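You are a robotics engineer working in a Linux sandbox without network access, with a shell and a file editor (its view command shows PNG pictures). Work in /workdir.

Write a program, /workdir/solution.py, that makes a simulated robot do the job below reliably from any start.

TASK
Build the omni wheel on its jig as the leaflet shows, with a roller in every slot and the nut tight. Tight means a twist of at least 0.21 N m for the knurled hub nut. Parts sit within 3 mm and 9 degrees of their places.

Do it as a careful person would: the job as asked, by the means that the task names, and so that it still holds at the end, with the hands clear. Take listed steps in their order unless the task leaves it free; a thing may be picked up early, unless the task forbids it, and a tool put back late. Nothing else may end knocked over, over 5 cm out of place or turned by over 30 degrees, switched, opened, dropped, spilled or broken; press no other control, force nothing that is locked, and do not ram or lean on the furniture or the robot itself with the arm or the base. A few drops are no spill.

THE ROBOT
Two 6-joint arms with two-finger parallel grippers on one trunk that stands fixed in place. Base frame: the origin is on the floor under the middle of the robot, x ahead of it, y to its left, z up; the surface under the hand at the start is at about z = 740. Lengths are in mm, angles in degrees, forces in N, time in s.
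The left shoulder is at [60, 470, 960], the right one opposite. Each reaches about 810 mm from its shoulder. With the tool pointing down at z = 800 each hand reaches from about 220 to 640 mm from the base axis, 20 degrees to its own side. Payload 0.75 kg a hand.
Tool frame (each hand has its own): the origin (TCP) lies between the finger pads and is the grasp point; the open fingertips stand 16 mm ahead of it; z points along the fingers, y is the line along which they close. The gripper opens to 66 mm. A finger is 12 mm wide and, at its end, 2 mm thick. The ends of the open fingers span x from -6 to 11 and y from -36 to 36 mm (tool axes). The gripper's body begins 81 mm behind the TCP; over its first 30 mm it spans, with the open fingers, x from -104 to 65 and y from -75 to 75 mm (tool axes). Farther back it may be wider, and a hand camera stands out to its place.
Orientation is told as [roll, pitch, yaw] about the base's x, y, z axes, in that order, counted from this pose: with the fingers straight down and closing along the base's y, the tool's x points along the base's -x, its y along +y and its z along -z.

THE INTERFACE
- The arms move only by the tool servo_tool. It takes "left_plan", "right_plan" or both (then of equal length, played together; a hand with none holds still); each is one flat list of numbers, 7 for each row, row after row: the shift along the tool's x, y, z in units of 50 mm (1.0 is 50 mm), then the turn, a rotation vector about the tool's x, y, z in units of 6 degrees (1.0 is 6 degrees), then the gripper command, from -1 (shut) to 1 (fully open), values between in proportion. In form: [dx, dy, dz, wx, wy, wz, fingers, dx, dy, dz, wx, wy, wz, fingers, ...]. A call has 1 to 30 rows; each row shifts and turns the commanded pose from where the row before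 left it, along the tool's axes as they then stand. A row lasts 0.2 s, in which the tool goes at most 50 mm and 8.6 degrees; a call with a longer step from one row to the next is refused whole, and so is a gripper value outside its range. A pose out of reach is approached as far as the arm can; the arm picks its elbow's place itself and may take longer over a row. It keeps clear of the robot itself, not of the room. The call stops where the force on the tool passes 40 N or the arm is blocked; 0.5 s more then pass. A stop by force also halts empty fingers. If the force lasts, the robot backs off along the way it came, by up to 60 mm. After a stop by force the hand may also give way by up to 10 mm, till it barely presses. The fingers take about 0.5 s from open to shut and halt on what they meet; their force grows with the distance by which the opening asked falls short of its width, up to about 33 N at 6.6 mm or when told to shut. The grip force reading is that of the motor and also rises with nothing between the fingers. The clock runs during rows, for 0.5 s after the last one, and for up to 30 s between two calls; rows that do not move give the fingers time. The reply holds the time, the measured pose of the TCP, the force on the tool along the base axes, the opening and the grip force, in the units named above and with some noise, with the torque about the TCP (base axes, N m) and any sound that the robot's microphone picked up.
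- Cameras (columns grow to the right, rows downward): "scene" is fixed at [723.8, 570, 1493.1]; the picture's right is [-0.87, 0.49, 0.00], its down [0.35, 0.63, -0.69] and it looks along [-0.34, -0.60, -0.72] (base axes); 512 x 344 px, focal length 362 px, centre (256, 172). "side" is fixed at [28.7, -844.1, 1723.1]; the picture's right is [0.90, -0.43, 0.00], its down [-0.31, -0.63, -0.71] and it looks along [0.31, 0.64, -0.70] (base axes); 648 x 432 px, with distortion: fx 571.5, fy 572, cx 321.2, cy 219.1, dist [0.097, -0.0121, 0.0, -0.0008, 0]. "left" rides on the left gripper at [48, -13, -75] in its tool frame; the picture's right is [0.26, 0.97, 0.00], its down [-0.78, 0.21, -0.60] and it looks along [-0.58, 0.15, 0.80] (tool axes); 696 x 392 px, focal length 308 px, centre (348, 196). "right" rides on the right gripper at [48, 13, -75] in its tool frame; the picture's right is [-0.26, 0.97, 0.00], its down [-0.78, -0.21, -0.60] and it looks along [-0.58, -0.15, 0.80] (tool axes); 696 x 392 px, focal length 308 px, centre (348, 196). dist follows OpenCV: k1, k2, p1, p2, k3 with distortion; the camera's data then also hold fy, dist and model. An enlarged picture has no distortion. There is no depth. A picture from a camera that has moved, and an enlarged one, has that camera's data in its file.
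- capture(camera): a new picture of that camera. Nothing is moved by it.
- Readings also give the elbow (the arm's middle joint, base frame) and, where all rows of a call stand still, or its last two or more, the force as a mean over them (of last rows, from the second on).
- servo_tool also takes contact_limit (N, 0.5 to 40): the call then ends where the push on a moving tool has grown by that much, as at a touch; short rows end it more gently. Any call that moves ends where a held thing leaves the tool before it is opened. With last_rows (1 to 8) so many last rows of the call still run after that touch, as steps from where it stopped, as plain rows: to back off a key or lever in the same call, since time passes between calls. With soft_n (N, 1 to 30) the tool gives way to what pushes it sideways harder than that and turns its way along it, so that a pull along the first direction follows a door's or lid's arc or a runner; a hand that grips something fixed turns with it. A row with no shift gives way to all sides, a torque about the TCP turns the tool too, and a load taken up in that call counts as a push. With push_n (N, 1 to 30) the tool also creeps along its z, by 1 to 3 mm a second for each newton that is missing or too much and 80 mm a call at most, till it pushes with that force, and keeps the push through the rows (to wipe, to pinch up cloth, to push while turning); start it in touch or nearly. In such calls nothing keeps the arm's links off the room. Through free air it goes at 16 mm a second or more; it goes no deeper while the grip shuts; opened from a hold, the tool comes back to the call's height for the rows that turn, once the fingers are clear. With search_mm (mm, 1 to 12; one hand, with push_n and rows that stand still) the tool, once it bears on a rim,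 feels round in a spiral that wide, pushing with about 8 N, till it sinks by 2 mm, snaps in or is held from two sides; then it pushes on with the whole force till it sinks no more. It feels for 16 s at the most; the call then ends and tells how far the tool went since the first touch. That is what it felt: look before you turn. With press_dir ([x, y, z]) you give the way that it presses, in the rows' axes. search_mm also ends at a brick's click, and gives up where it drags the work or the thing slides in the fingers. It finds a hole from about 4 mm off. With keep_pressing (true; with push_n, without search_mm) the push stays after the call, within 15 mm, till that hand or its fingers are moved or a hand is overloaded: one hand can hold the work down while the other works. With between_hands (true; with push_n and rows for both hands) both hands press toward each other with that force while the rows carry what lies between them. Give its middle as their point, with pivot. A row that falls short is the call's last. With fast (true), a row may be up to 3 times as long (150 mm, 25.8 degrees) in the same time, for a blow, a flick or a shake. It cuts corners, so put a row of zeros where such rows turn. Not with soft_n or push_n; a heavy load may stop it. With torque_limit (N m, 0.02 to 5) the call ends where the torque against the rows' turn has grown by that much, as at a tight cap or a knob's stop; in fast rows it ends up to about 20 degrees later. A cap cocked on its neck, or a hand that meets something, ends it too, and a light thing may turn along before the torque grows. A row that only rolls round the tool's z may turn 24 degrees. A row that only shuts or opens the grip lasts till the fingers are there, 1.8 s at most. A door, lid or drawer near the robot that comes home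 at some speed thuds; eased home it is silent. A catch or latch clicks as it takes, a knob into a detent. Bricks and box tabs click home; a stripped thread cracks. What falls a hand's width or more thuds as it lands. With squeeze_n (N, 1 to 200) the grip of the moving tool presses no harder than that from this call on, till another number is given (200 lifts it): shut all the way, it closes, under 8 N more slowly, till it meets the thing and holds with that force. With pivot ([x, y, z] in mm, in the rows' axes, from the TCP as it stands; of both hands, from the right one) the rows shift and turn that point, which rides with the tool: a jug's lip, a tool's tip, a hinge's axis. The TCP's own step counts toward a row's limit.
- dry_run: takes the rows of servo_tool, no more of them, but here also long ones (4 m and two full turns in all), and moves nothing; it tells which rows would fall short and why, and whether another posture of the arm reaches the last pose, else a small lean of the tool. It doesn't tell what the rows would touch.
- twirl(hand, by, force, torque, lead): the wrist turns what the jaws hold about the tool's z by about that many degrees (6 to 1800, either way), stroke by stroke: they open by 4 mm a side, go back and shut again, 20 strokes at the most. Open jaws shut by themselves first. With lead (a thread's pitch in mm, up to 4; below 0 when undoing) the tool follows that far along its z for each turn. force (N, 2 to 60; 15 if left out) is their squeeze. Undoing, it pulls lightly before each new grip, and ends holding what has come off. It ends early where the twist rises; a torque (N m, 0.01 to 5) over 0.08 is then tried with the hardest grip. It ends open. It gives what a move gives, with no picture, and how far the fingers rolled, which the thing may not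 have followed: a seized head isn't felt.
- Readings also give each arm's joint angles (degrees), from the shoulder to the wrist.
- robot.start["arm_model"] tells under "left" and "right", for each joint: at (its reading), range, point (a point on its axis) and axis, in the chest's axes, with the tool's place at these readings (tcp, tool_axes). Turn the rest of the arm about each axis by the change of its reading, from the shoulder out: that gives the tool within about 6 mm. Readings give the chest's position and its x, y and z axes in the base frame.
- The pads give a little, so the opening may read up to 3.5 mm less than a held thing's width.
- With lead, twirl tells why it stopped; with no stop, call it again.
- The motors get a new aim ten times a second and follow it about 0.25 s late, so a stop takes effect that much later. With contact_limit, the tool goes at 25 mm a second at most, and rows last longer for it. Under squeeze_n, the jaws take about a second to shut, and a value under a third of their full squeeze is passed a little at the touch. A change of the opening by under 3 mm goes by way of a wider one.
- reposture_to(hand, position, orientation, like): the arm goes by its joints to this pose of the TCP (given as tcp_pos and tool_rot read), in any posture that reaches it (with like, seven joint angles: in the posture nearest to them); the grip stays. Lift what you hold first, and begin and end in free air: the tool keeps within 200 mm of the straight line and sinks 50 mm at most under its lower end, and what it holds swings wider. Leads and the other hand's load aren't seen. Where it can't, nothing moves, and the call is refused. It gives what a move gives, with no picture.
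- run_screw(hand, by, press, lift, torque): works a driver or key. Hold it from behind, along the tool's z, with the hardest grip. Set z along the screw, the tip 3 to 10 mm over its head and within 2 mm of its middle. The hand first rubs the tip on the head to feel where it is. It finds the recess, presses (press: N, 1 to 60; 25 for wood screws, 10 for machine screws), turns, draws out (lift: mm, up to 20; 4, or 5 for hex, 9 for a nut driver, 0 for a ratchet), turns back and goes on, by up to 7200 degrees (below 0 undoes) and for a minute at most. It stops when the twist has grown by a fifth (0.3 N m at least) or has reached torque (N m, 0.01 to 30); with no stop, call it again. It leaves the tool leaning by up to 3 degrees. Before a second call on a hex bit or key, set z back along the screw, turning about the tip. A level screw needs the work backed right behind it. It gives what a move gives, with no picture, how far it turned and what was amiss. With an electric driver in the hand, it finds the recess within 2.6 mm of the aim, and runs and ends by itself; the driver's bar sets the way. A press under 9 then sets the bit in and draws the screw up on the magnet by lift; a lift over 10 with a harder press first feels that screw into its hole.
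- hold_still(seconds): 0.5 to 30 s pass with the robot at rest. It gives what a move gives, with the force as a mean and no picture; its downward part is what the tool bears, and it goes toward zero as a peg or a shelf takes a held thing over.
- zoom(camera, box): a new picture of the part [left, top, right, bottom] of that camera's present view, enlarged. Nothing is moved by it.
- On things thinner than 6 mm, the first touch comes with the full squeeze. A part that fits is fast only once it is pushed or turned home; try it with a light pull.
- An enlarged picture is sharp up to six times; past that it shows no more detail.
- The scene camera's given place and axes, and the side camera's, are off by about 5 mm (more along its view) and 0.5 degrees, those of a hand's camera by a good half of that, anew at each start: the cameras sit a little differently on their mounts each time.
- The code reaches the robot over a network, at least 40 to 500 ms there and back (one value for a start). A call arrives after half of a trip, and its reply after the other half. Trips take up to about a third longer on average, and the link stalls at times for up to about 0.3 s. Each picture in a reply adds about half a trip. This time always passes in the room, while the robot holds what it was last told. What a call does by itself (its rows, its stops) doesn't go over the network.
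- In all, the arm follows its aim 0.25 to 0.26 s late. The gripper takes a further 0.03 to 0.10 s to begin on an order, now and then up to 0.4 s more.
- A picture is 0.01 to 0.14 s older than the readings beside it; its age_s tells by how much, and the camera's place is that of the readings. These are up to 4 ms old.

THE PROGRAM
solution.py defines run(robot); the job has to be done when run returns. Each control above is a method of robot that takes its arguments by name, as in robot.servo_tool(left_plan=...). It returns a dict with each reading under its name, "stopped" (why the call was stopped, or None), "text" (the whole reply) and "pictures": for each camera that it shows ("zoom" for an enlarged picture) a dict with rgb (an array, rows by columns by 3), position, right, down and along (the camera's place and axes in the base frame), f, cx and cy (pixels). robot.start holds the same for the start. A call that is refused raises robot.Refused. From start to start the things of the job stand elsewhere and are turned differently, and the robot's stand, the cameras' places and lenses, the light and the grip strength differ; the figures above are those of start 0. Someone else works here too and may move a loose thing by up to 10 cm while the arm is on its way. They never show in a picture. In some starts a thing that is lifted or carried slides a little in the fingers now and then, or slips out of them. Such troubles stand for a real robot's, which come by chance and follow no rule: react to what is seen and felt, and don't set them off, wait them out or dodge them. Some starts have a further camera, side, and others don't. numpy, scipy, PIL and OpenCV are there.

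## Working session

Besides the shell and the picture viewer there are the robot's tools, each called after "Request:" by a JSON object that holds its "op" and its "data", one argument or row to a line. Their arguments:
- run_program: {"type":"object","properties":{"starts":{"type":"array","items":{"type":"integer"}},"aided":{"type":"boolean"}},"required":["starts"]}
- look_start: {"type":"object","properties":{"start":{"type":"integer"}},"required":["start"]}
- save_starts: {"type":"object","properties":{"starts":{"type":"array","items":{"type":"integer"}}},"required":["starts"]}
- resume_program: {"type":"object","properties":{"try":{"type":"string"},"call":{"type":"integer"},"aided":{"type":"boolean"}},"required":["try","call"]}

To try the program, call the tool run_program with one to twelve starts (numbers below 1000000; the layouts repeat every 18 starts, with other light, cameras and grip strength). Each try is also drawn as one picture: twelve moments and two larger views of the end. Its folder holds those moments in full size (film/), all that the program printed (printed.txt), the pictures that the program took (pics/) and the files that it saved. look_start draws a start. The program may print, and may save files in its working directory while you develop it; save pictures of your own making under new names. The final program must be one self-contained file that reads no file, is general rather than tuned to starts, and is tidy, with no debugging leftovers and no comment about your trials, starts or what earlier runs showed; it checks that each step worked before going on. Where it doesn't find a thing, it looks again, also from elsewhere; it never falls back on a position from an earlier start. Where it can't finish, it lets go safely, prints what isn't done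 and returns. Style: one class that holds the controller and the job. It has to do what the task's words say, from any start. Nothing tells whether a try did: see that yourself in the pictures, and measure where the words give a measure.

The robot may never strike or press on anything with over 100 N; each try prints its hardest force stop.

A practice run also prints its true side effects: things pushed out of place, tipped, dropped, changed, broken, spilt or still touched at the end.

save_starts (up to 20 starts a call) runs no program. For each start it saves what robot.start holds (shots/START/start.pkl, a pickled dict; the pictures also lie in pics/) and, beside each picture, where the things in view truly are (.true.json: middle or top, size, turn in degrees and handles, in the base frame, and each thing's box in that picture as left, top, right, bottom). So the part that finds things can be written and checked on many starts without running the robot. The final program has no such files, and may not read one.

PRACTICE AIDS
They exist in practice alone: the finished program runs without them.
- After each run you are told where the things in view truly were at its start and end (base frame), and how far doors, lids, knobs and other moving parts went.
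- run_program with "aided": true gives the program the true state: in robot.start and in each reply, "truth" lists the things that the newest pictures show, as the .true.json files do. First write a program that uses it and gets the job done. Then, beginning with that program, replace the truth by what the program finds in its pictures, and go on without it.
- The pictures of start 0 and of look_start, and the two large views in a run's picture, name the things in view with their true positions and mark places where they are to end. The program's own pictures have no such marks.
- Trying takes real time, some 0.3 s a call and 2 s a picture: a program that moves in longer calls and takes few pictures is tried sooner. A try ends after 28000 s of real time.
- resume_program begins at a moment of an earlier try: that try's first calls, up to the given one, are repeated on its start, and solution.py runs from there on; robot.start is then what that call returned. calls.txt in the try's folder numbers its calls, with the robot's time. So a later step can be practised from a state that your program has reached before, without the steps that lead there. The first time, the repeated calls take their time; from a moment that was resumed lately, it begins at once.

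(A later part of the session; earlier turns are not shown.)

```bash
cd /workdir && cat src/e_motion.py src/f_plan.py
```

```text
    # --------------------------------------------------------------------------------- moving

    @staticmethod
    def read_tool(reply, hand):
        roll, pitch, yaw = reply[hand + '_tool_rot']
        return shift(*reply[hand + '_tcp_pos']) @ spin('z', yaw) @ spin('y', pitch) @ spin('x', roll) @ DOWN

    def note(self, reply):
        self.reply = reply
        for hand, arm in self.arms.items():
            self.set_joints(hand, self.read_tool(reply, hand))
            arm.width = reply[hand + '_width']
        self.update_poses()

    def readings_for(self, hand, tools):
        """The joint readings at which the hand truly has these poses."""
        local = motion(self.state[self.frames[hand].at])
        return joints_for(self.arms[hand].shoulder, tools @ inv(local)) - self.state[self.frames[hand + ' arm'].at]

    def tools_for(self, hand, joints):
        joints = joints + self.state[self.frames[hand + ' arm'].at]
        return joint_frames(self.arms[hand].shoulder, joints)[-1] @ motion(self.state[self.frames[hand].at])

    def reposture(self, hand, tool):
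        """Goes to a pose in free air by the robot's own means, after which the aim is known exactly."""
        angles = Rotation.from_matrix((tool @ DOWN)[:3, :3]).as_euler('xyz', degrees=True)
        self.note(self.robot.reposture_to(hand=hand, position=tool[:3, 3].tolist(), orientation=angles.tolist()))
        self.arms[hand].aim, self.arms[hand].way = tool, np.zeros(6)

    def send(self, hand, aims, **options):
        """Plays commanded poses as rows. From a stop on, the robot itself makes up for the sag there."""
        arm, rows = self.arms[hand], []
        for aim in aims:
            step = step_of(inv(arm.aim) @ aim)
            for pose in slide(arm.aim, aim, int(max(norm(step[:3]) / 45, norm(step[3:]) / 8)) + 1):
                rows.append([*step_of(inv(arm.aim) @ pose) / [50, 50, 50, 6, 6, 6], arm.grip])
                arm.aim = pose
        for first in range(0, len(rows), 30):
            plan = {hand + '_plan': np.ravel(rows[first:first + 30]).tolist()}
            self.note(self.robot.servo_tool(**plan, **options))
            if self.reply['stopped']:
                arm.aim, arm.way = self.read_tool(self.reply, hand), np.zeros(6)
                arm.held_up = 0.8 * friction_lag(arm.joints, 0)
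                raise self.Setback(f'the {hand} arm was stopped: {self.reply["stopped"]}')

    def felt(self, hand, change):
        """The part of a change of the joints that shows at the fingertips."""
        lever = self.lever[hand][:, self.frames[hand + ' arm'].at].copy()
        lever[:3] += cross(lever[3:].T, apply(self.pose[hand], FINGERTIP)).T
        lever *= np.array([1, 1, 0.7, 57, 57, 57])[:, None]
        return np.linalg.solve(lever.T @ lever + 1.5 * np.eye(6), lever.T @ lever @ change)

    def aims_for(self, hand, path, least=RELUCTANCE):
        """Commanded poses that lead the joints through path, making up for sag and friction."""
        arm, aims = self.arms[hand], []
        if not np.isfinite(path).all():
            raise self.Setback(f'the {hand} hand cannot reach there')
        mark = arm.joints
        for joints in path:
            moving = np.abs(joints - mark) > least
            arm.way, mark = np.where(moving, np.sign(joints - mark), arm.way), np.where(moving, joints, mark)
            trim = arm.trim[arm.way.astype(int) + 1, np.arange(6)]
            aims.append(joints + friction_lag(joints, arm.way) + trim - arm.held_up)
        return list(joint_frames(arm.shoulder, np.array(aims))[-1])

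    def drive(self, hand, path, rest=1, learn=True, least=RELUCTANCE, **options):
        """Moves the joints through path, one posture a row, and learns from where they come to rest."""
        arm, wish = self.arms[hand], path[-1]
        offset = arm.joints - arm.wish
        if np.abs(offset).max() < 2:
            path = path + np.outer(np.arange(1, len(path) + 1) / len(path), offset - self.felt(hand, offset))
        aims = self.aims_for(hand, path, least)
        self.send(hand, aims + aims[-1:] * rest, **options)
        arm.wish = wish
        if learn:
            miss = np.clip(self.felt(hand, path[-1] - arm.joints), -0.6, 0.6)
            arm.trim += miss * np.where(np.arange(-1, 2)[:, None] == arm.way, 0.35, 0.21)

    def straight(self, hand, goal, stride=8.0, **options):
        step = step_of(inv(self.pose[hand]) @ goal)
        count = int(max(norm(step[:3]) / stride, norm(step[3:]) / 4)) + 1
        self.drive(hand, self.readings_for(hand, slide(self.pose[hand], goal, count)), **options)

    def settle(self, hand, goal, within=0.6, point=FINGERTIP, tries=7, upright=2.0):
        """Corrects the hand's pose until a point of it is that close sideways; gives the miss."""
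        for left in range(tries, -1, -1):
            miss = apply(goal, point) - apply(self.pose[hand], point)
            turn = norm(step_of(inv(self.pose[hand]) @ goal)[3:])
            miss = max(norm(miss[:2]), abs(miss[2]) / upright, turn / 1.5)
            if miss < within or not left:
                self.log('settle', tries - left, miss)
                return miss
            self.straight(hand, goal, least=KEENNESS)

    def set_fingers(self, hand, width, squeeze=HARDEST):
        """Opens the fingers to width, or with a width of 0 shuts them with the given force."""
        arm = self.arms[hand]
        arm.grip = float(np.clip(2 * width / FULLY_OPEN - 1, -1, 1))
        self.send(hand, [arm.aim] * (2 if width else 4), squeeze_n=squeeze)

    # --------------------------------------------------------------------------------- planning

    def held_by(self, hand):
        return next((name for name in self.things if self.frames[name].parent == hand), None)

    def obstacles(self, hand, without=None):
        """Points on all that the hand must not touch, as rows of x, y and z."""
        clouds = [apply(self.pose[name], self.model_of(name).cloud) for name in self.things
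                  if name not in (without, self.held_by(hand))]
        for patch in self.racks.values():
            place = self.on_table(without)[:3, 3] if without else np.full(3, np.inf)
            if place[2] > ROLLER_HEIGHT - 3 or norm((place - patch.mean(0))[:2]) > 35:
                clouds.append(apply(self.pose['table'], patch))
        return np.concatenate([np.zeros((0, 3))] + clouds).T.astype(np.float32, order='C')

    def clearance(self, tool, solids, points, enough):
        """How far the solids, which ride with the tool, stay from the points and from the table."""
        back, height = inv(tool).astype(np.float32), (inv(self.pose['table']) @ tool)[2]
        x, y, z = points = back[:3, :3] @ points + back[:3, 3:]
        least = enough
        for corners, planes in solids:
            (x0, y0, z0), (x1, y1, z1) = corners.min(0) - least, corners.max(0) + least
            near = points[:, (z > z0) & (z < z1) & (y > y0) & (y < y1) & (x > x0) & (x < x1)]
            if near.size:
                least = min(least, (planes[:, :3] @ near - planes[:, 3:]).max(0).min())
            least = min(least, (corners @ height[:3]).min() + height[3] + 5 * (corners[:, 2].max() > 0))
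        return least

    def body(self, hand, width, load=None):
        """The convex solids of a hand, and a box round the thing that it holds."""
        solids = hand_solids(width)
        if load:
            corners = self.model_of(load).corners
            box = block(*np.c_[corners.min(0), corners.max(0)].ravel())
            solids = solids + [placed(inv(self.pose[hand]) @ self.pose[load], box)]
        return [(np.float32(solid[0]), np.float32(hull_planes(solid))) for solid in solids]

    def travel(self, hand, goal, **options):
        """Takes the hand to a pose in the free, on as low an arch as clears everything."""
        arm = self.arms[hand]
        start, end = arm.joints, self.readings_for(hand, goal)
        if not np.isfinite(end).all():
            raise self.Setback(f'the {hand} hand cannot reach there')
        solids = self.body(hand, max(arm.width, (arm.grip + 1) * FULLY_OPEN / 2), self.held_by(hand))
        other = mesh(hand_solids(self.arms[OTHER[hand]].width), spacing=12).cloud
        points = np.hstack([self.obstacles(hand), apply(self.pose[OTHER[hand]], other).T], dtype=np.float32)
        needed = min(self.clearance(tool, solids, points, 15) for tool in (self.pose[hand], goal)) - 2
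        best = -np.inf, None
        for arch in (0, 20, 45, 75, 110, 150):
            count = int(1.3 * max(np.abs((end - start) / JOINT_STRIDE).max(), arch / 10)) + 2
            time = np.linspace(0, 1, count + 1)[1:]
            tools = self.tools_for(hand, start + np.outer(time ** 2 * (3 - 2 * time), end - start))
            tools = shift(z=arch * np.sin(np.pi * time)) @ tools
            path = self.readings_for(hand, tools)
            if not np.abs(np.diff(np.r_[[start], path], axis=0)).max() < 25:
                continue
            between = np.concatenate([slide(a, b, 2) for a, b in zip([self.pose[hand], *tools], tools)])
            room = min(self.clearance(tool, solids, points, needed) for tool in between)
            best = max(best, (room, path), key=lambda option: option[0])
            if room >= needed:
                break
        if best[0] < min(needed, 3):
            raise self.Setback(f'the {hand} hand has no free way')
        self.drive(hand, best[1], rest=2, **options)

    def viewpoint(self, hand, point, distance, azimuth, elevation):
        """The tool's pose from which its camera has the point above the fingers in its picture."""
        sight = self.arms[hand].mount[:3, :3] @ [0, -0.36, 1]
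        sight /= norm(sight)
        turn = leaning(azimuth + 180, 90 - elevation)
        turn = turn @ spin('x', np.degrees(np.arcsin(sight[1]))) @ spin('y', np.degrees(np.arctan2(-sight[0], sight[2])))
        return shift(*point) @ turn @ shift(*(-distance * sight - self.arms[hand].mount[:3, 3]))

    def ease(self, hand, tools, lift):
        """How well the arm reaches poses and those lifted above them: 1 is well, under 0 not at all."""
        rooms = [joint_room(self.readings_for(hand, shift(z=z) @ tools)) for z in (0, lift)]
        return np.minimum(np.min(rooms, 0), 9) / 9

    def best_pose(self, hand, tools, lift, solids, points, floor=-np.inf):
        """The most fitting of some poses of the tool, if its merit is over floor; else None."""
        ease = self.ease(hand, tools, lift)
        merits, best = np.sqrt(ease.clip(0)) - (1 + tools[:, 2, 2]) - np.abs(tools[:, 2, 1]) / 2, None
        for index in sorted(np.flatnonzero(ease > 0), key=lambda index: -merits[index]):
            if merits[index] + 2 <= floor:
                break
            room = self.clearance(tools[index], solids, points, 4.0)
            if room > 0 and merits[index] + np.sqrt(room) > floor:
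                floor = merits[index] + np.sqrt(room)
                best = Record(merit=floor, index=index, room=room)
        return best

    def plan(self, hand, name, seat):
        """How the hand best takes a part and sets it on a seat, or None if it cannot."""
        kind = self.things[name]
        turns, points, best = turns_of(kind), self.obstacles(hand, without=name), None
        bodies = {gap: self.body(hand, KINDS[kind].width + 2 * gap) for gap in GAPS_TO_TAKE}
        for drop in drops_for(seat):
            parting = KINDS[kind].width + 2 * GAP_TO_LET_GO - drop / 2
            solids, place = self.body(hand, parting), self.pose[seat.parent] @ shift(z=drop) @ seat.pose
            for grasp in grasps_of(kind, drop):
                floor = best.merit + drop / 10 - 3.7 if best else -np.inf
                setting = self.best_pose(hand, place @ turns @ grasp, seat.gates[0] + 10, solids, points, floor)
                tools = self.pose[name] @ turns @ grasp
                lowest = (tools[:, 2, :3] @ PAD.T).min(1) + tools[:, 2, 3] - self.pose[name][2, 3]
                above_rails = np.flatnonzero((lowest > -5) | (kind != 'roller') | self.is_astray(name))
                for gap in GAPS_TO_TAKE if setting else ():
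                    bonus = setting.merit + (gap - drop) / 10
                    taking = self.best_pose(hand, tools[above_rails], HOVER, bodies[gap], points,
                                            best.merit - bonus if best else -np.inf)
                    if taking:
                        best = Record(hand=hand, name=name, seat=seat, merit=taking.merit + bonus, room=setting.room, grasp=grasp,
                                      width=KINDS[kind].width + 2 * gap, taken=turns[above_rails[taking.index]],
                                      parting=parting, set=turns[setting.index], drop=drop)
            if best and best.room > 2:
                break
        return best

    def replan(self, plan, seat):
        """Fits a plan to the way in which the part now lies in the fingers."""
        plan.seat, plan.grasp = seat, inv(self.pose[plan.name]) @ self.pose[plan.hand]
        turns, solids = turns_of(seat.kind), self.body(plan.hand, plan.parting)
        for drop in drops_for(seat):
            tools = self.pose[seat.parent] @ shift(z=drop) @ seat.pose @ turns @ plan.grasp
            setting = self.best_pose(plan.hand, tools, seat.gates[0] + 10, solids, self.obstacles(plan.hand))
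            if setting:
                plan.set, plan.drop = turns[setting.index], drop
                return
        raise self.Setback(f'the {seat.kind} cannot be set down as it is held')
```

```bash
cd /workdir && cat src/g_job.py src/g_nut.py src/h_run.py
```

```text
    # --------------------------------------------------------------------------------- finding the parts

    def stand_by(self, hand):
        """Takes a hand to its post beside the jig, from where its camera watches the other hand."""
        post = self.viewpoint(hand, self.pose['jig'][:3, 3] + [0, 0, 35], 290, -SIDE[hand] * 105, 40)
        if norm(step_of(inv(self.pose[hand]) @ post)[:3]) > 15:
            self.arms[hand].grip = 1.0
            self.travel(hand, post)

    def look_over(self, hand, tool):
        self.travel(hand, tool)
        self.review(self.look(hand))
        for name in self.things:
            if self.is_loose(name):
                self.remember_place(name)

    def remember_place(self, name):
        place = self.on_table(name)
        self.homes.setdefault(name, place)
        if name in ROLLERS and place[2, 3] > ROLLER_HEIGHT - 3 and norm(place[:2, 3] - self.homes[name][:2, 3]) < 15:
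            self.racks[name] = apply(shift(*place[:2, 3]), RACK_PATCH)

    def survey(self):
        """Looks over the table with both hands, which finds the things and calibrates the arms."""
        for hand in HANDS:
            self.reposture(hand, view_from(hand, 300, 330, 1000, 30, 0))
        for hand in HANDS:
            for view in SURVEY + SEARCH:
                if view in SURVEY or 'jig' not in self.things:
                    self.look_over(hand, view_from(hand, *view))
            if 'jig' not in self.things:
                raise self.Setback('the jig was not found')
            self.stand_by(hand)
            self.refine([self.look(hand, self.pose['jig'][:3, 3], 110)], ['jig'])
        self.search()

    def search(self):
        """Looks for missing parts: round where they were last, then from one place after another."""
        views = []
        while self.lost:
            point = np.r_[self.lost.pop()[:2], TABLE_HEIGHT]
            for hand in sorted(HANDS, key=lambda hand: norm(point - self.arms[hand].shoulder)):
                views.append((hand, self.viewpoint(hand, point, 280, bearing(self.arms[hand].shoulder - point), 62)))
        views += [(hand, view_from(hand, *view)) for group in (SURVEY[::-1], SEARCH) for hand in HANDS for view in group]
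        for hand, tool in views:
            if len(self.things) < len(PARTS) and self.ease(hand, tool, 0) > 0:
                self.stand_by(OTHER[hand])
                self.look_over(hand, tool)

    def refine(self, pictures, names, rough=0.0):
        shares = self.fit(pictures, names, rough=rough)
        self.log('refine', shares, pictures=pictures, names=names)
        return shares

    def landmarks(self):
        """The things on the jig that are large and plain enough to steer by."""
        return [name for name in ('jig', 'slotted plate', 'spoked plate', 'hub')
                if name in self.things and (name == 'jig' or name in self.seated.values())]

    def allow_for_play(self):
        for name in self.landmarks():
            self.loosen(name, PLAY[name])

    def watch(self, hand, point, radius):
        return [self.look(camera, point, radius) for camera in (hand, OTHER[hand])]

    def locate(self, hand, name, anew):
        """Takes a close look at a part that is to be picked up; anew allows for its having moved."""
        kind, before = self.things[name], self.snapshot()
        model, period = self.models[kind], KINDS[kind].period
        picture = self.look(hand, apply(self.pose[name], model.middle), model.radius + 20)
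        if anew and self.is_loose(name):
            yaws = {'slotted plate': [0, 30], 'roller': [0, 45, 90, 135]}.get(kind, [0])
            spread = [30, 30, 2, 0, 2, 15] if kind == 'roller' else [30, 30, 0, 0, 0, period / 6]
            poses = self.on_table(name) @ spin('z', yaws)
            share = self.best_fit([picture], name, 'table', poses, spread, near=3, rough=2.5)
        else:
            self.loosen(name, [0.3, 0.3, 0.1, 0, 0, 0.3])
            share = self.fit([picture], [name] + self.landmarks() * self.is_astray(name), near=3, rough=1.0)[name]
        seen, coloured = self.shows(picture, name)
        self.log('locate', name, share, seen, coloured, self.on_table(name)[:3, 3], pictures=[picture], names=[name, hand])
        if share < KINDS[kind].share * (1 if anew else 0.7) + 0.2 * (coloured < 0.3):
            self.restore(before)
            self.forget(name)
            raise self.Setback(f'the {kind} is no longer where it was')

    # --------------------------------------------------------------------------------- mounting a part

    def choose(self, seat, names):
        """The best plan to fill a seat; its own hand and the parts nearest to it come first."""
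        for hands in ([seat.hand], [OTHER[seat.hand]]) if seat.hand else (HANDS,):
            plans = []
            for hand in hands:
                names.sort(key=lambda name: norm(self.pose[name][:2, 3] - self.arms[hand].shoulder[:2]))
                plans += itertools.islice(filter(None, (self.plan(hand, name, seat) for name in names)), 1)
            if plans:
                return max(plans, key=lambda plan: plan.merit)
        raise self.Setback(f'no {seat.kind} is to be had')

    def take(self, seat, names):
        """Picks up one of the named parts for the seat and gives the plan by which it is held."""
        plan = self.choose(seat, names)
        hand, name = plan.hand, plan.name

        def tool():
            return self.pose[name] @ plan.taken @ plan.grasp

        self.stand_by(OTHER[hand])
        for _ in range(4):
            planned = tool()
            self.log('plan', hand, name, plan.merit, plan.room, plan.drop, plan.width, self.readings_for(hand, planned))
            self.arms[hand].grip = 2 * plan.width / FULLY_OPEN - 1
            self.travel(hand, shift(z=HOVER - NEARLY) @ backed_off(planned, NEARLY))
            self.locate(hand, name, anew=True)
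            moved = step_of(inv(planned) @ tool())
            if norm(moved[:3]) < 5 and norm(moved[3:]) < 8:
                break
            plan = self.plan(hand, name, seat)
            if plan is None:
                raise self.Setback(f'the {seat.kind} cannot be reached')
        self.straight(hand, backed_off(tool(), NEARLY))
        self.locate(hand, name, anew=False)
        self.settle(hand, backed_off(tool(), NEARLY), within=1.0, upright=3)
        self.straight(hand, backed_off(tool(), 0.5), stride=5)
        self.settle(hand, tool(), within=0.8, tries=3)
        self.log('grasp', step_of(inv(tool()) @ self.pose[hand]))
        self.set_fingers(hand, 0, SQUEEZE)
        self.log('shut', self.arms[hand].width, self.reply[hand + '_grip_force'])
        if not self.holds(hand, name, 1.3):
            raise self.Setback(f'the fingers did not take the {seat.kind} cleanly')
        lift, self.arms[hand].plan = self.way_out(name), plan
        if self.is_loose(name):
            self.homes[name] = self.on_table(name)
        self.attach(name, hand, shift(*FINGERTIP), [1.5, 0.3, 1.5, 1, 3, 1],
                    rest=shift(*np.negative(FINGERTIP)) @ inv(plan.grasp))
        self.update_poses()
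        self.straight(hand, shift(z=lift) @ self.pose[hand], learn=False)
        return plan

    def holds(self, hand, name, tolerance):
        return abs(self.arms[hand].width + PAD_GIVE - KINDS[self.things[name]].width) < tolerance

    def way_out(self, name):
        """How far a part has to be lifted to be free, also of the stud."""
        x, y, z = (inv(self.pose['jig']) @ self.pose[name])[:3, 3]
        return max(LIFT, STUD_TOP + 10 - z) if np.hypot(x, y) < 10 and name != 'hub' else LIFT

    def measure(self, hand, seat):
        """Measures the held part against the wheel, with the cameras of both hands."""
        name = self.held_by(hand)
        if not self.holds(hand, name, 3.5):
            raise self.Setback(f'the {seat.kind} is no longer in the fingers')
        self.attach(name, hand, shift(*FINGERTIP), [2.5, 0.5, 2.5, 1.5, 5, 1.5],
                    rest=shift(*np.negative(FINGERTIP)) @ inv(self.pose[hand]) @ self.pose[name])
        self.allow_for_play()
        model = self.model_of(name)
        ends = apply(self.pose[name], model.middle), (self.pose[seat.parent] @ seat.pose)[:3, 3]
        pictures = self.watch(hand, np.mean(ends, 0), max(model.radius, 30) + norm(ends[0] - ends[1]) / 2)
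        held, before = inv(self.pose[hand]) @ self.pose[name], self.snapshot()
        share = self.refine(pictures, self.landmarks() + [name], rough=1.5)[name]
        if share < KINDS[seat.kind].share:
            self.restore(before)
            poses = shift(*FINGERTIP) @ spin('y', [0, -15, 15, -30, 30]) @ shift(*np.negative(FINGERTIP)) @ held
            share = self.best_fit(pictures, name, hand, poses, [5, 5, 5, 6, 6, 6], self.landmarks(), near=8, rough=2.5)
        self.log('in hand', share, step_of(inv(self.pose[name]) @ self.pose[hand] @ inv(self.arms[hand].plan.grasp)), self.doubt(name, seat.parent), pictures=pictures * int(share < 0.5), names=[name])

    def set_down(self, plan, seat):
        """Leads the held part through the seat's gates."""
        hand, name = plan.hand, plan.name

        def tool_at(height):
            part = self.pose[seat.parent] @ shift(z=height) @ seat.pose @ plan.set
            return part @ inv(self.pose[name]) @ self.pose[hand]

        def height():
            return (inv(self.pose[seat.parent]) @ self.pose[name])[2, 3] - seat.pose[2, 3]

        self.travel(hand, tool_at(seat.gates[0] + 10))
        self.measure(hand, seat)
        slid = step_of(inv(self.pose[name] @ plan.grasp) @ self.pose[hand])
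        if norm(slid[:3]) > 4 or norm(slid[3:]) > 10:
            self.replan(plan, seat)
            self.travel(hand, tool_at(seat.gates[0] + 10))
            self.measure(hand, seat)
        for gate in seat.gates:
            for attempt in range(5):
                origin = (inv(self.pose[hand]) @ self.pose[name])[:3, 3]
                self.straight(hand, tool_at(gate + 3))
                self.settle(hand, tool_at(gate + 3), seat.within, origin, upright=2.5 / seat.within)
                below = max(gate - 6, plan.drop)
                self.straight(hand, tool_at(below), stride=4.5, learn=False)
                self.log('gate', gate, height(), step_of(inv(tool_at(below)) @ self.pose[hand]), self.reply[hand + '_contact_force'])
                if height() < max(gate - 2.5, 2):
                    break
                self.straight(hand, tool_at(gate + 5), learn=False)
                self.measure(hand, seat)
            else:
                raise self.Setback(f'the {seat.kind} does not go in')
        if height() > plan.drop + 1.5:
            self.straight(hand, tool_at(plan.drop), stride=5, learn=False)
        if height() > plan.drop + 1.5:
            self.straight(hand, tool_at(plan.drop - min(height() - plan.drop, 4)), stride=5, learn=False)
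        self.log('down', height(), step_of(inv(tool_at(plan.drop)) @ self.pose[hand]))

    def let_go(self, plan, seat):
        self.set_fingers(plan.hand, plan.parting)
        self.attach(plan.name, seat.parent, seat.pose @ plan.set, [1, 1, 2, 2, 2, 3])
        self.withdraw(plan.hand, seat.gates[0] + 8)

    def withdraw(self, hand, lift):
        """Draws open fingers off a part and up."""
        clear = backed_off(self.pose[hand], 12)
        path = np.r_[slide(self.pose[hand], clear, 3), slide(clear, shift(z=lift) @ clear, 2 + int(lift / 10))]
        self.drive(hand, self.readings_for(hand, path), learn=False)

    def sits(self, pictures, seat, name):
        """Whether the pictures show a part in its place; one that they do not show at all is forgotten."""
        about, place = KINDS[seat.kind], inv(self.pose[seat.parent]) @ self.pose[name]
        others = [other for other in self.landmarks() if other != name]
        share = self.best_fit(pictures, name, seat.parent, [place], [1, 1, 2, 2, 2, 3], others, rough=1.5)
        if share < about.share:
            poses = [place @ shift(z=z) @ spin(axis, angle) for z, size in ((0, 0), (4, 6), (8, 20))
                     for axis in 'xy' for angle in {size, -size}]
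            share = self.best_fit(pictures, name, seat.parent, poses[1:], [3, 3, 3, 8, 8, 8], near=4, rough=2.5)
        off = inv(self.pose[seat.parent] @ seat.pose) @ self.pose[name]
        if seat.kind == 'roller':
            askew = np.degrees(np.arccos(min(abs(off[0, 0]), 1))) / 8
        else:
            askew = max(tilt(off) / 2.5, abs(wrap(bearing(off[:2, 0]), about.period)) / 8 if about.period else 0)
        self.log('sits', name, share, off[:3, 3], askew, pictures=pictures, names=others + [name])
        if share < about.share:
            self.forget(name)
        return name in self.things and norm(off[:3, 3]) < 2 and askew < 1

    def check(self, seat, name, hand):
        """Notes a part as seated if both cameras show it so."""
        self.allow_for_play()
        model = self.model_of(name)
        if not self.sits(self.watch(hand, apply(self.pose[name], model.middle), model.radius + 20), seat, name):
            raise self.Setback(f'the {seat.label} does not sit in its place')
        self.seated[seat.label] = name

    def inspect(self, seats):
        """Whether the parts of these seats are still in them, as seen from both posts."""
        for hand in HANDS:
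            self.stand_by(hand)
        self.allow_for_play()
        pictures = self.watch(HANDS[0], apply(self.pose['hub'], [0, 0, 28]), 62)
        self.refine(pictures, self.landmarks(), rough=1.5)
        for seat in seats:
            if not self.sits(pictures, seat, self.seated[seat.label]):
                del self.seated[seat.label]
                raise self.Setback(f'the {seat.label} is no longer in its place')

    def mount(self, seat, names):
        if seat.kind == 'roller':
            azimuth = 30 * round((seat.azimuth - bearing(self.pose[seat.parent][:2, 0])) / 30)
            seat.pose = spin('z', azimuth) @ shift(52.3, 0, 12) @ spin('z', 90)
        plan = self.take(seat, names)
        self.set_down(plan, seat)
        if seat.kind == 'nut':
            self.start_nut(plan.hand)
        else:
            self.let_go(plan, seat)
            self.check(seat, plan.name, plan.hand)

    # --------------------------------------------------------------------------------- the nut

    def nut_height(self):
        return (inv(self.pose['hub']) @ self.pose['nut'])[2, 3]

    def round_stud(self, headings, heights, grasp):
        return self.pose['hub'] @ shift(z=heights) @ spin('z', headings) @ grasp

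    def stroke_for(self, hand, grasps):
        """The grasp with which the hand swings farthest round the stud, and that swing."""
        headings = np.arange(-90, 91) + bearing(self.pose['hub'][:3, 3] - self.arms[hand].shoulder) - bearing(self.pose['hub'][:3, 0])
        strokes = []
        for grasp in grasps:
            joints = np.array([self.readings_for(hand, self.round_stud(headings, z, grasp)) for z in (NUT_HOME, NUT_START)])
            fine = ((joint_room(joints) > 2) & (joints[..., 2] > 42)).all(0)
            if fine[90]:
                ends = np.flatnonzero(~fine)
                first, last = headings[ends[ends > 90].min() - 1], headings[ends[ends < 90].max() + 1]
                strokes.append(Record(hand=hand, grasp=grasp, middle=(first + last) / 2, span=first - last))
        if not strokes:
            raise self.Setback(f'the {hand} hand cannot turn the nut')
        return max(strokes, key=lambda stroke: stroke.span)

    def swing(self, stroke, to, heights, stride=5.0, **options):
        """Takes the hand round the stud to so many degrees off the stroke's middle, and between the heights."""
        turned = inv(self.round_stud(stroke.middle, 0, shift())) @ self.pose[stroke.hand] @ inv(stroke.grasp)
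        start = bearing(turned[:2, 0])
        time = np.linspace(0, 1, int(abs(to - start) / stride) + 3)[1:]
        time = (time + time ** 2 * (3 - 2 * time)) / 2
        tools = self.round_stud(stroke.middle + start + (to - start) * time, np.interp(time, [0, 1], heights), stroke.grasp)
        self.drive(stroke.hand, self.readings_for(stroke.hand, tools), **options)

    def twist(self, hand):
        """The reading of the torque against a clockwise turn round the stud, in N m."""
        lever = (self.pose[hand][:3, 3] - self.pose['hub'][:3, 3]) / 1000
        return self.reply[hand + '_wrist_torque'][2] + cross(lever, np.array(self.reply[hand + '_contact_force']))[2]

    def see_nut(self, hand, height):
        """Measures how high the nut stands on the stud."""
        self.allow_for_play()
        self.attach('nut', 'hub', shift(z=height), [0.3, 0.3, 1.5, 1, 1, 0])
        pictures = self.watch(hand, apply(self.pose['hub'], [0, 0, 45]), 45)
        shares = self.refine(pictures, self.landmarks() + ['nut'], rough=1.0)
        self.log('nut', height, self.nut_height(), self.state[self.frames['hub'].at], self.state[self.frames['nut'].at])
        if shares['nut'] < KINDS['nut'].share:
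            raise self.Setback('the nut is not to be seen on the stud')
        return self.nut_height()

    def start_nut(self, hand):
        """Turns the held nut back and then into the thread, and lets go of it."""
        stroke = self.stroke_for(hand, [inv(self.pose['nut']) @ self.pose[hand]])
        for end in (stroke.span / 2, -stroke.span / 2):
            self.swing(stroke, end, [NUT_START - 1.5] * 2, learn=False)
        self.log('started', self.twist(hand))
        self.set_fingers(hand, NUT_PARTING)
        self.attach('nut', 'hub', shift(z=NUT_START), np.zeros(6))
        self.update_poses()
        self.seated['nut'], self.turner = 'nut', hand
        self.withdraw(hand, 10)

    def grip_nut(self, hand, tool):
        """Shuts the fingers on the nut, and on nothing else; gives how much too high they are."""
        corner = PAD[1] * [1, 0, 1]
        for _ in range(4):
            if self.settle(hand, tool, 1.3, corner, tries=5, upright=1.5) > 2:
                continue
            self.set_fingers(hand, 0)
            miss = apply(self.pose[hand], corner) - apply(tool, corner)
            self.log('grip', miss, self.arms[hand].width, self.reply[hand + '_grip_force'], self.twist(hand))
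            if 25 < self.arms[hand].width < 30.3 and norm(miss) < 5:
                return miss[2]
            self.set_fingers(hand, NUT_PARTING)
            self.see_nut(hand, self.nut_height())
        raise self.Setback('the fingers do not take the nut')

    def turn_nut(self, stroke, height, angle, limit=TWIST):
        """One stroke, clockwise for an angle over 0; tells whether the twist stopped it."""
        hand, level = stroke.hand, height - self.depth
        self.swing(stroke, angle / 2, [level] * 2, stride=7)
        level += min(self.grip_nut(hand, self.round_stud(stroke.middle + angle / 2, level, stroke.grasp)), 1) - 0.7
        try:
            self.swing(stroke, -angle / 2, [level, level - PITCH * angle / 360], learn=False, torque_limit=limit)
        except self.Setback:
            if 'torque' not in str(self.reply['stopped']):
                raise
        self.log('turn', angle, limit, stroke, level)
        stopped = bool(self.reply['stopped'])
        self.set_fingers(hand, NUT_PARTING)
        return stopped

    def reach_round_nut(self):
        """Brings the open fingers round the nut and gives the stroke for turning it."""
        hand = self.turner
        stroke = self.stroke_for(hand, TURNING_GRASPS)
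        self.stand_by(OTHER[hand])
        self.arms[hand].grip = 2 * NUT_PARTING / FULLY_OPEN - 1
        self.travel(hand, self.round_stud(stroke.middle, self.nut_height() + 22, stroke.grasp))
        height = self.see_nut(hand, self.nut_height())
        self.settle(hand, self.round_stud(stroke.middle, height + 20, stroke.grasp), 1.0, upright=3)
        self.straight(hand, self.round_stud(stroke.middle, height - self.depth, stroke.grasp), stride=5)
        return stroke

    def screw(self):
        """Runs the nut down in long strokes and tightens it in short ones, until the twist stops them."""
        stroke = self.reach_round_nut()
        height = lowest = self.nut_height()
        idle = stops = 0
        while stops < 2 and idle < 6:
            ahead = max(height - NUT_HOME, 0) / PITCH * 360
            angle = min(ahead + LAST_TURN, stroke.span) if stops + idle == 0 else LAST_TURN
            strokes = 1 if ahead < 4 * stroke.span or ahead > 1900 else 3
            stopped = any(self.turn_nut(stroke, height - PITCH * angle / 360 * k, angle) for k in range(strokes))
            height = self.see_nut(stroke.hand, height - PITCH * min(angle * strokes, ahead) / 360)
            stops = stops + 1 if stopped else stops * (height > lowest - 0.1)
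            idle, lowest = (0, height) if height < lowest - 0.1 else (idle + 1, lowest)
        self.log('checkpoint', 'home', height, stops, idle)
        if height > NUT_HOME + 1.5:
            for _ in range(int((NUT_START - height) / PITCH * 360 / stroke.span) + 1):
                self.turn_nut(stroke, height, -stroke.span, 2 * TWIST)
            raise self.Setback('the nut does not run down')
        self.after(stroke, height)
        self.withdraw(stroke.hand, 30)
        self.tight = True

    depth = 1.5

    def after(self, stroke, height):
        pass

    # --------------------------------------------------------------------------------- the job

    def put_back(self, hand):
        """Sets the held part down where it was found."""
        plan = self.arms[hand].plan
        seat = seat_for(self.things[plan.name], 'table', self.homes[plan.name], [5], 1.5)
        self.straight(hand, shift(z=self.way_out(plan.name)) @ self.pose[hand], learn=False)
        self.replan(plan, seat)
        self.set_down(plan, seat)
        self.let_go(plan, seat)

    def clear_hands(self):
        """Leaves both hands empty and away from the things."""
        for hand, arm in self.arms.items():
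            self.send(hand, [arm.aim] * 3)
            name = self.held_by(hand)
            if name and self.holds(hand, name, 3.5):
                self.put_back(hand)
                continue
            if name:
                self.forget(name)
            if self.on_table(hand)[2, 3] < 100:
                if arm.grip == -1:
                    self.set_fingers(hand, max(arm.width + 8, 26))
                self.withdraw(hand, 30)
            if name and norm(self.lost[-1][:2] - self.pose['jig'][:2, 3]) < 80:
                self.things[name] = arm.plan.seat.kind
                self.attach(name, arm.plan.seat.parent, arm.plan.seat.pose @ arm.plan.set, np.zeros(6))
                self.update_poses()
                self.check(arm.plan.seat, name, hand)

    def advance(self, seats):
        """Does the next step of the job."""
        seat = next((seat for seat in seats if seat.label not in self.seated), None)
        if seat is None:
            self.screw()
            return self.inspect([seat for seat in seats if seat.kind == 'spoked plate'])
        self.log('checkpoint', seat.label)
        if self.lost or not any(name in self.things and name not in self.seated.values() for name in NAMES[seat.kind]):
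            self.search()
        names = [name for name in NAMES[seat.kind] if name in self.things and name not in self.seated.values()]
        astray = [name for name in names if self.is_astray(name)]
        if seat.kind == 'spoked plate':
            if astray:
                self.put_back(self.take(seat, astray).hand)
            self.inspect([seat for seat in seats if seat.kind in ('slotted plate', 'roller')])
        self.mount(seat, astray or names)

    def build(self, seats=SEATS, patience=12):
        setbacks, troubled = 0, False
        while not self.tight and setbacks < patience:
            try:
                if troubled:
                    troubled = False
                    self.clear_hands()
                if 'jig' not in self.things:
                    self.survey()
                self.advance(seats)
            except (self.Setback, self.robot.Refused) as setback:
                print(f'Setback: {setback}')
                self.log('SETBACK', setback)
                setbacks, troubled = setbacks + 1, True
```

```bash
cd /workdir && cat dev.py dbg.py nutexp.py ed.py solution.py; cat mock.py; cat rep.py; cat t10.py | head -60
```

```text
"""development helpers: build core.py, overlays"""
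import glob,sys,os,pickle,time
def build():
    s=''.join(open(f).read() for f in sorted(glob.glob('/workdir/src/*.py')))
    open('/workdir/core.py','w').write(s);return s
if __name__=='__main__': build()
from core import *
import core,pickle,time,os,traceback
np.set_printoptions(precision=2,suppress=True,linewidth=190)
def overlay(b,pic,names,scale=1,text=''):
    im=cv2.resize(pic.rgb[...,::-1],None,fx=scale,fy=scale,interpolation=cv2.INTER_CUBIC)
    for t in b.trace([pic],[n for n in names if n in b.things or n in HANDS],400):
        for u in (b.pixels_of(t,t.normals)[0]+0.5)*scale-0.5:
            cv2.circle(im,(int(round(u[0]*8)),int(round(u[1]*8))),5,(255,0,255) if t.name in HANDS else (0,255,0),-1,cv2.LINE_AA,3)
    cv2.putText(im,text,(3,im.shape[0]-6),0,0.5,(0,0,0),3);cv2.putText(im,text,(3,im.shape[0]-6),0,0.5,(255,255,255),1)
    return im
class Recorder:
    """wraps the robot: counts calls and keeps every reply"""
    def __init__(s,robot,n=0): s.r=robot;s.start=robot.start;s.Refused=robot.Refused;s.n=n;s.log=[];s.truth=robot.start.get('truth')
    def __getattr__(s,k):
        f=getattr(s.r,k)
        def g(**a):
            s.n+=1;r=f(**a)
            if r.get('truth'): s.truth=r['truth']
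            s.log.append((s.n,k,a,r));return r
        return g
def fmt(w):
    if isinstance(w,dict): return '{'+' '.join(f'{k}:{fmt(v)}' for k,v in w.items())+'}'
    if isinstance(w,(float,np.floating)): return f'{w:.2f}'
    if isinstance(w,(list,tuple,np.ndarray)) and len(w) and not isinstance(w[0],str): return '['+' '.join(f'{x:.2f}' for x in np.ravel(w))+']'
    return str(w)
class Dev(WheelBuilder):
    extra=True
    def log(s,*words,pictures=(),names=()):
        with open('log.txt','a') as f: print(s.robot.n,*map(fmt,words),file=f)
        os.makedirs('o',exist_ok=True)
        for p in pictures:
            if isinstance(p,str):
                if not s.extra: continue
                m=s.model_of(names[0]);p=s.look(p,apply(s.pose[names[0]],m.middle),min(m.radius,40)+20)
            cv2.imwrite(f'o/{s.robot.n:04d}_{words[0].replace(" ","")}_{p.camera}.jpg',overlay(s,p,names,1,f'{s.robot.n} {words[0]} {p.camera}'),[1,92])
        if words[0]=='checkpoint':
            pickle.dump({k:v for k,v in s.__dict__.items() if k not in('robot','models','reply')},open(f'ck_{s.robot.n}.pkl','wb'))
    def look(s,camera,point=None,radius=0.0):
        p=super().look(camera,point,radius)
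        os.makedirs('s',exist_ok=True)
        pickle.dump({k:v for k,v in s.__dict__.items() if k not in('robot','models','lenses','reply')},open(f's/{s.robot.n}.pkl','wb'))
        return p
def start(robot,cls=Dev,run=None,call=0):
    R=Recorder(robot,call)
    if run is None: return cls(R)
    b=cls.__new__(cls);b.robot=R;b.models={kind: mesh(about.solids) for kind, about in KINDS.items()}
    b.__dict__.update(pickle.load(open(f'/workdir/runs/{run}/ck_{call}.pkl','rb')));return b
def guarded(b,f):
    t=time.process_time()
    try: f()
    except Exception:
        b.log('EXC',traceback.format_exc());print(traceback.format_exc()[-600:])
    b.log('checkpoint','end, cpu',time.process_time()-t)
    pickle.dump((b.robot.start,[(n,k,a,{x:y for x,y in r.items() if x!='pictures'}) for n,k,a,r in b.robot.log]),open('log.pkl','wb'))
from dbg import *
class Exp(Dev):
    more=False
    def log(s,*w,**k):
        if w[0]=='turn':
            _,angle,limit,st,level=w;hand=st.hand;r=s.reply
            head=bearing((inv(s.round_stud(st.middle,0,shift()))@s.pose[hand]@inv(st.grasp))[:2,0]);goal=s.round_stud(st.middle+head,level,st.grasp)
            e=apply(s.pose[hand],(8.5,0,16))-apply(goal,(8.5,0,16))
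            snd=[l for l in r['text'].split('\n') if 'sound' in l.lower() or 'crack' in l.lower() or 'click' in l.lower()]
            w=('turn',angle,'lim',limit,'got',angle/2-head,'e',e,'M',s.twist(hand),'w',r[hand+'_width'],r[hand+'_grip_force'],'STOP' if r['stopped'] else '',' '.join(snd))
        super().log(*w,**k)
    def after(s,st,z):
        if not s.more: return
        for lim in (0.4,0.5):
            if not any(s.turn_nut(st,z,35,lim) for _ in range(2)): break
            z=s.see_nut(st.hand,z)
        for lim in (0.15,0.2,0.25,0.3,0.4,0.5,0.5,0.5):
            s.turn_nut(st,z,-35,lim);z2=s.see_nut(st.hand,z)
A,B,C,D,E,F,G,H=['/workdir/src/'+x for x in 'a_geometry.py b_models.py c_pictures.py d_filter.py e_motion.py f_plan.py g_job.py h_run.py'.split()]
def sub(f,a,b,n=1):
    s=open(f).read();assert s.count(a)>=1,(f,a);open(f,'w').write(s.replace(a,b) if n==0 else s.replace(a,b,n))
def between(f,a,b,new):
    s=open(f).read();i=s.index(a);j=s.index(b,i) if b else len(s);open(f,'w').write(s[:i]+new+s[j:])
import sys,os;sys.path.insert(0,'/workdir')
from nutexp import *
def run(robot):
    n=int(os.getcwd().split('start')[-1])
    b=start(robot,Exp);b.depth=[1.0,3.5][n%2];b.more=n<36
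    t=time.time()
    guarded(b,lambda:b.build([s for s in SEATS if s.kind!='roller' or n>=36],8))
    print('real',time.time()-t,time.strftime('%H:%M:%S'))
"""kinematic stand-in for smoke tests of the job logic (no vision, no contact)"""
from dbg import *
class Fake:
    class Refused(Exception): pass
    def __init__(s,b):
        s.b=b;s.n=0;s.aim={h:b.arms[h].aim.copy() for h in HANDS};s.j={h:b.arms[h].joints.copy() for h in HANDS};s.w={h:66.0 for h in HANDS};s.t=0;s.start={};s.log=[];s.turned=0;s.hook=None
    def reply(s,stopped=None):
        r=dict(stopped=stopped,text='',time_s=s.t)
        for h in HANDS:
            T=joint_frames(s.b.arms[h].shoulder,s.j[h])[-1]
            r[h+'_tcp_pos']=T[:3,3];r[h+'_tool_rot']=Rotation.from_matrix((T@DOWN)[:3,:3]).as_euler('xyz',degrees=True)
            r[h+'_width']=s.w[h];r[h+'_grip_force']=0.;r[h+'_contact_force']=[0,0,0];r[h+'_wrist_torque']=[0,0,0]
        return r
    def servo_tool(s,**a):
        s.n+=1;stop=None
        for h in HANDS:
            if h+'_plan' not in a: continue
            rows=np.reshape(a[h+'_plan'],(-1,7));assert len(rows)<=30 and np.isfinite(rows).all()
            for r in rows:
                s.aim[h]=s.aim[h]@motion(r[:6]*[50,50,50,6,6,6]);s.t+=.2
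            q=joints_for(s.b.arms[h].shoulder,s.aim[h]);assert np.isfinite(q).all(),'out of reach'
            s.j[h]=q-friction_lag(q,s.b.arms[h].way)
            g=rows[-1,6]
            if g>-1: s.w[h]=(g+1)*33
            elif not s.b.held_by(h):
                tip=apply(s.b.pose[h],FINGERTIP);n=min((n for n in s.b.things if n!='jig'),key=lambda n:norm(apply(s.b.pose[n],s.b.model_of(n).middle)-tip))
                s.w[h]=KINDS[s.b.things[n]].width-0.9
            if 'torque_limit' in a:
                s.turned+=1
                if s.turned>getattr(s,'strokes',28): stop='the torque has grown';s.aim[h]=joint_frames(s.b.arms[h].shoulder,s.j[h])[-1]
            if s.hook: stop=s.hook(s,h,a) or stop
        s.t+=.7
        return s.reply(stop)
    def reposture_to(s,hand,position,orientation):
        s.n+=1;T=shift(*position);T[:3,:3]=Rotation.from_euler('xyz',orientation,degrees=True).as_matrix();s.aim[hand]=T@DOWN
        s.j[hand]=joints_for(s.b.arms[hand].shoulder,s.aim[hand]);return s.reply()
def mock(cls,ck,quiet=('settle','refine','checkpoint','grasp','shut','locate','gate','down','in hand')):
    class M(cls):
        share=staticmethod(lambda name:0.8)
        def log(s,*w,pictures=(),names=()):
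            if w[0] not in quiet: print(s.robot.n,*map(fmt,w))
        def look(s,camera,point=None,radius=0.):
            s.robot.n+=1;s.update_poses();return Record(camera=camera)
        def fit(s,pictures,names,near=0,rough=0):
            s.update_poses();return {n:s.share(n) for n in names}
        def shows(s,p,n): return 1.,1.
        def review(s,p): pass
    b=M.__new__(M);b.models={k:mesh(a.solids) for k,a in KINDS.items()}
    b.__dict__.update(pickle.load(open(ck,'rb')));b.robot=Fake(b);b.reply=b.robot.reply();return b
"""replays a logged run through the present code (must make the same calls)"""
from dbg import *
import glob,json,sys
def shot_of(f):
    s=json.load(open(f[:-4]+'.json'));s['rgb']=cv2.imread(f)[...,::-1].copy();return s
class Replay:
    Refused=type('Refused',(Exception,),{})
    def __init__(s,run,first=0):
        s.start,log=pickle.load(open(f'/workdir/runs/{run}/log.pkl','rb'))
        files=sorted(glob.glob(f'/workdir/runs/{run}/pics/*_zoom.png'),key=lambda f:int(f.split('/')[-1].split('_')[0]))
        zs=[c[0] for c in log if c[1]=='zoom'];s.files=dict(zip(zs[::-1],files[::-1]))
        s.calls=[c for c in log if c[0]>first]
    def __getattr__(s,k):
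        def g(**a):
            n,kind,args,r=s.calls.pop(0)
            assert kind==k,(n,kind,k)
            if k=='zoom': r=dict(r,pictures={'zoom':shot_of(s.files[n])})
            return r
        return g
if __name__=='__main__':
    run=sys.argv[1];os.makedirs(f'/workdir/rp/{run}',exist_ok=True);os.chdir(f'/workdir/rp/{run}')
    open('log.txt','w')
    b=start(Replay(run));b.extra=False
    import cProfile,pstats
    pr=cProfile.Profile();pr.enable();guarded(b,b.build);pr.disable()
    pstats.Stats(pr).sort_stats('cumtime').print_stats(32)
def snap(run,n,cls=Dev,folder=None):
    """the builder as it stood after the picture of call n, and a function for the pictures"""
    R=Replay(run);b=cls(Recorder(R))
    d=f'/workdir/runs/{run}/s' if os.path.exists(f'/workdir/runs/{run}/s') else f'/workdir/rp/{run}/s'
    b.__dict__.update(pickle.load(open(f'{d}/{n}.pkl','rb')));b.robot.n=n;b.log=lambda *a,**k:None;b.update_poses()
    cams={c[0]:c[2].get('camera') for c in R.calls}
    b.truth=next(c[3].get('truth') for c in R.calls if c[0]==n)
    return b,lambda m:picture_from(shot_of(R.files[m]),cams[m])
from dbg import *
import sys
class R:
    start={};Refused=Exception
def load(run,call):
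    b=start(R,run=run,call=call);b.log=lambda *a,**k:None;return b
if __name__=='__main__':
  for run,call in (('015_start0',119),('015_start9',102)):
    b=load(run,call)
    print(run,b.seated,b.pose['jig'][:3,3],bearing(b.pose['slotted plate'][:2,0]))
    kind='roller';turns=turns_of(kind);G=grasps_of(kind)
    for az in range(-90,270,30):
      for hand in HANDS:
        azimuth = 30 * round((az - bearing(b.pose['slotted plate'][:2, 0])) / 30)
        sp = spin('z', azimuth) @ shift(52.3, 0, 12) @ spin('z', 90)
        pts=b.obstacles(hand);solids=b.body(hand,26)
        n=0;ok=0;best=[]
        for gi,g in enumerate(G):
            tools=b.pose['slotted plate']@sp@turns@g
            e=b.ease(hand,tools,21)
            for i in np.flatnonzero(e>=0):
                n+=1;c=b.clearance(tools[i],solids,pts,4.0)
                if c>0.5: ok+=1
                best.append((round(c,1),round(e[i],2),-32+8*gi,i//11,-40+8*(i%11)))
        print(az,round(bearing(b.pose['slotted plate'][:2,0])+azimuth),hand,n,ok,sorted(best)[::-1][:3])
```

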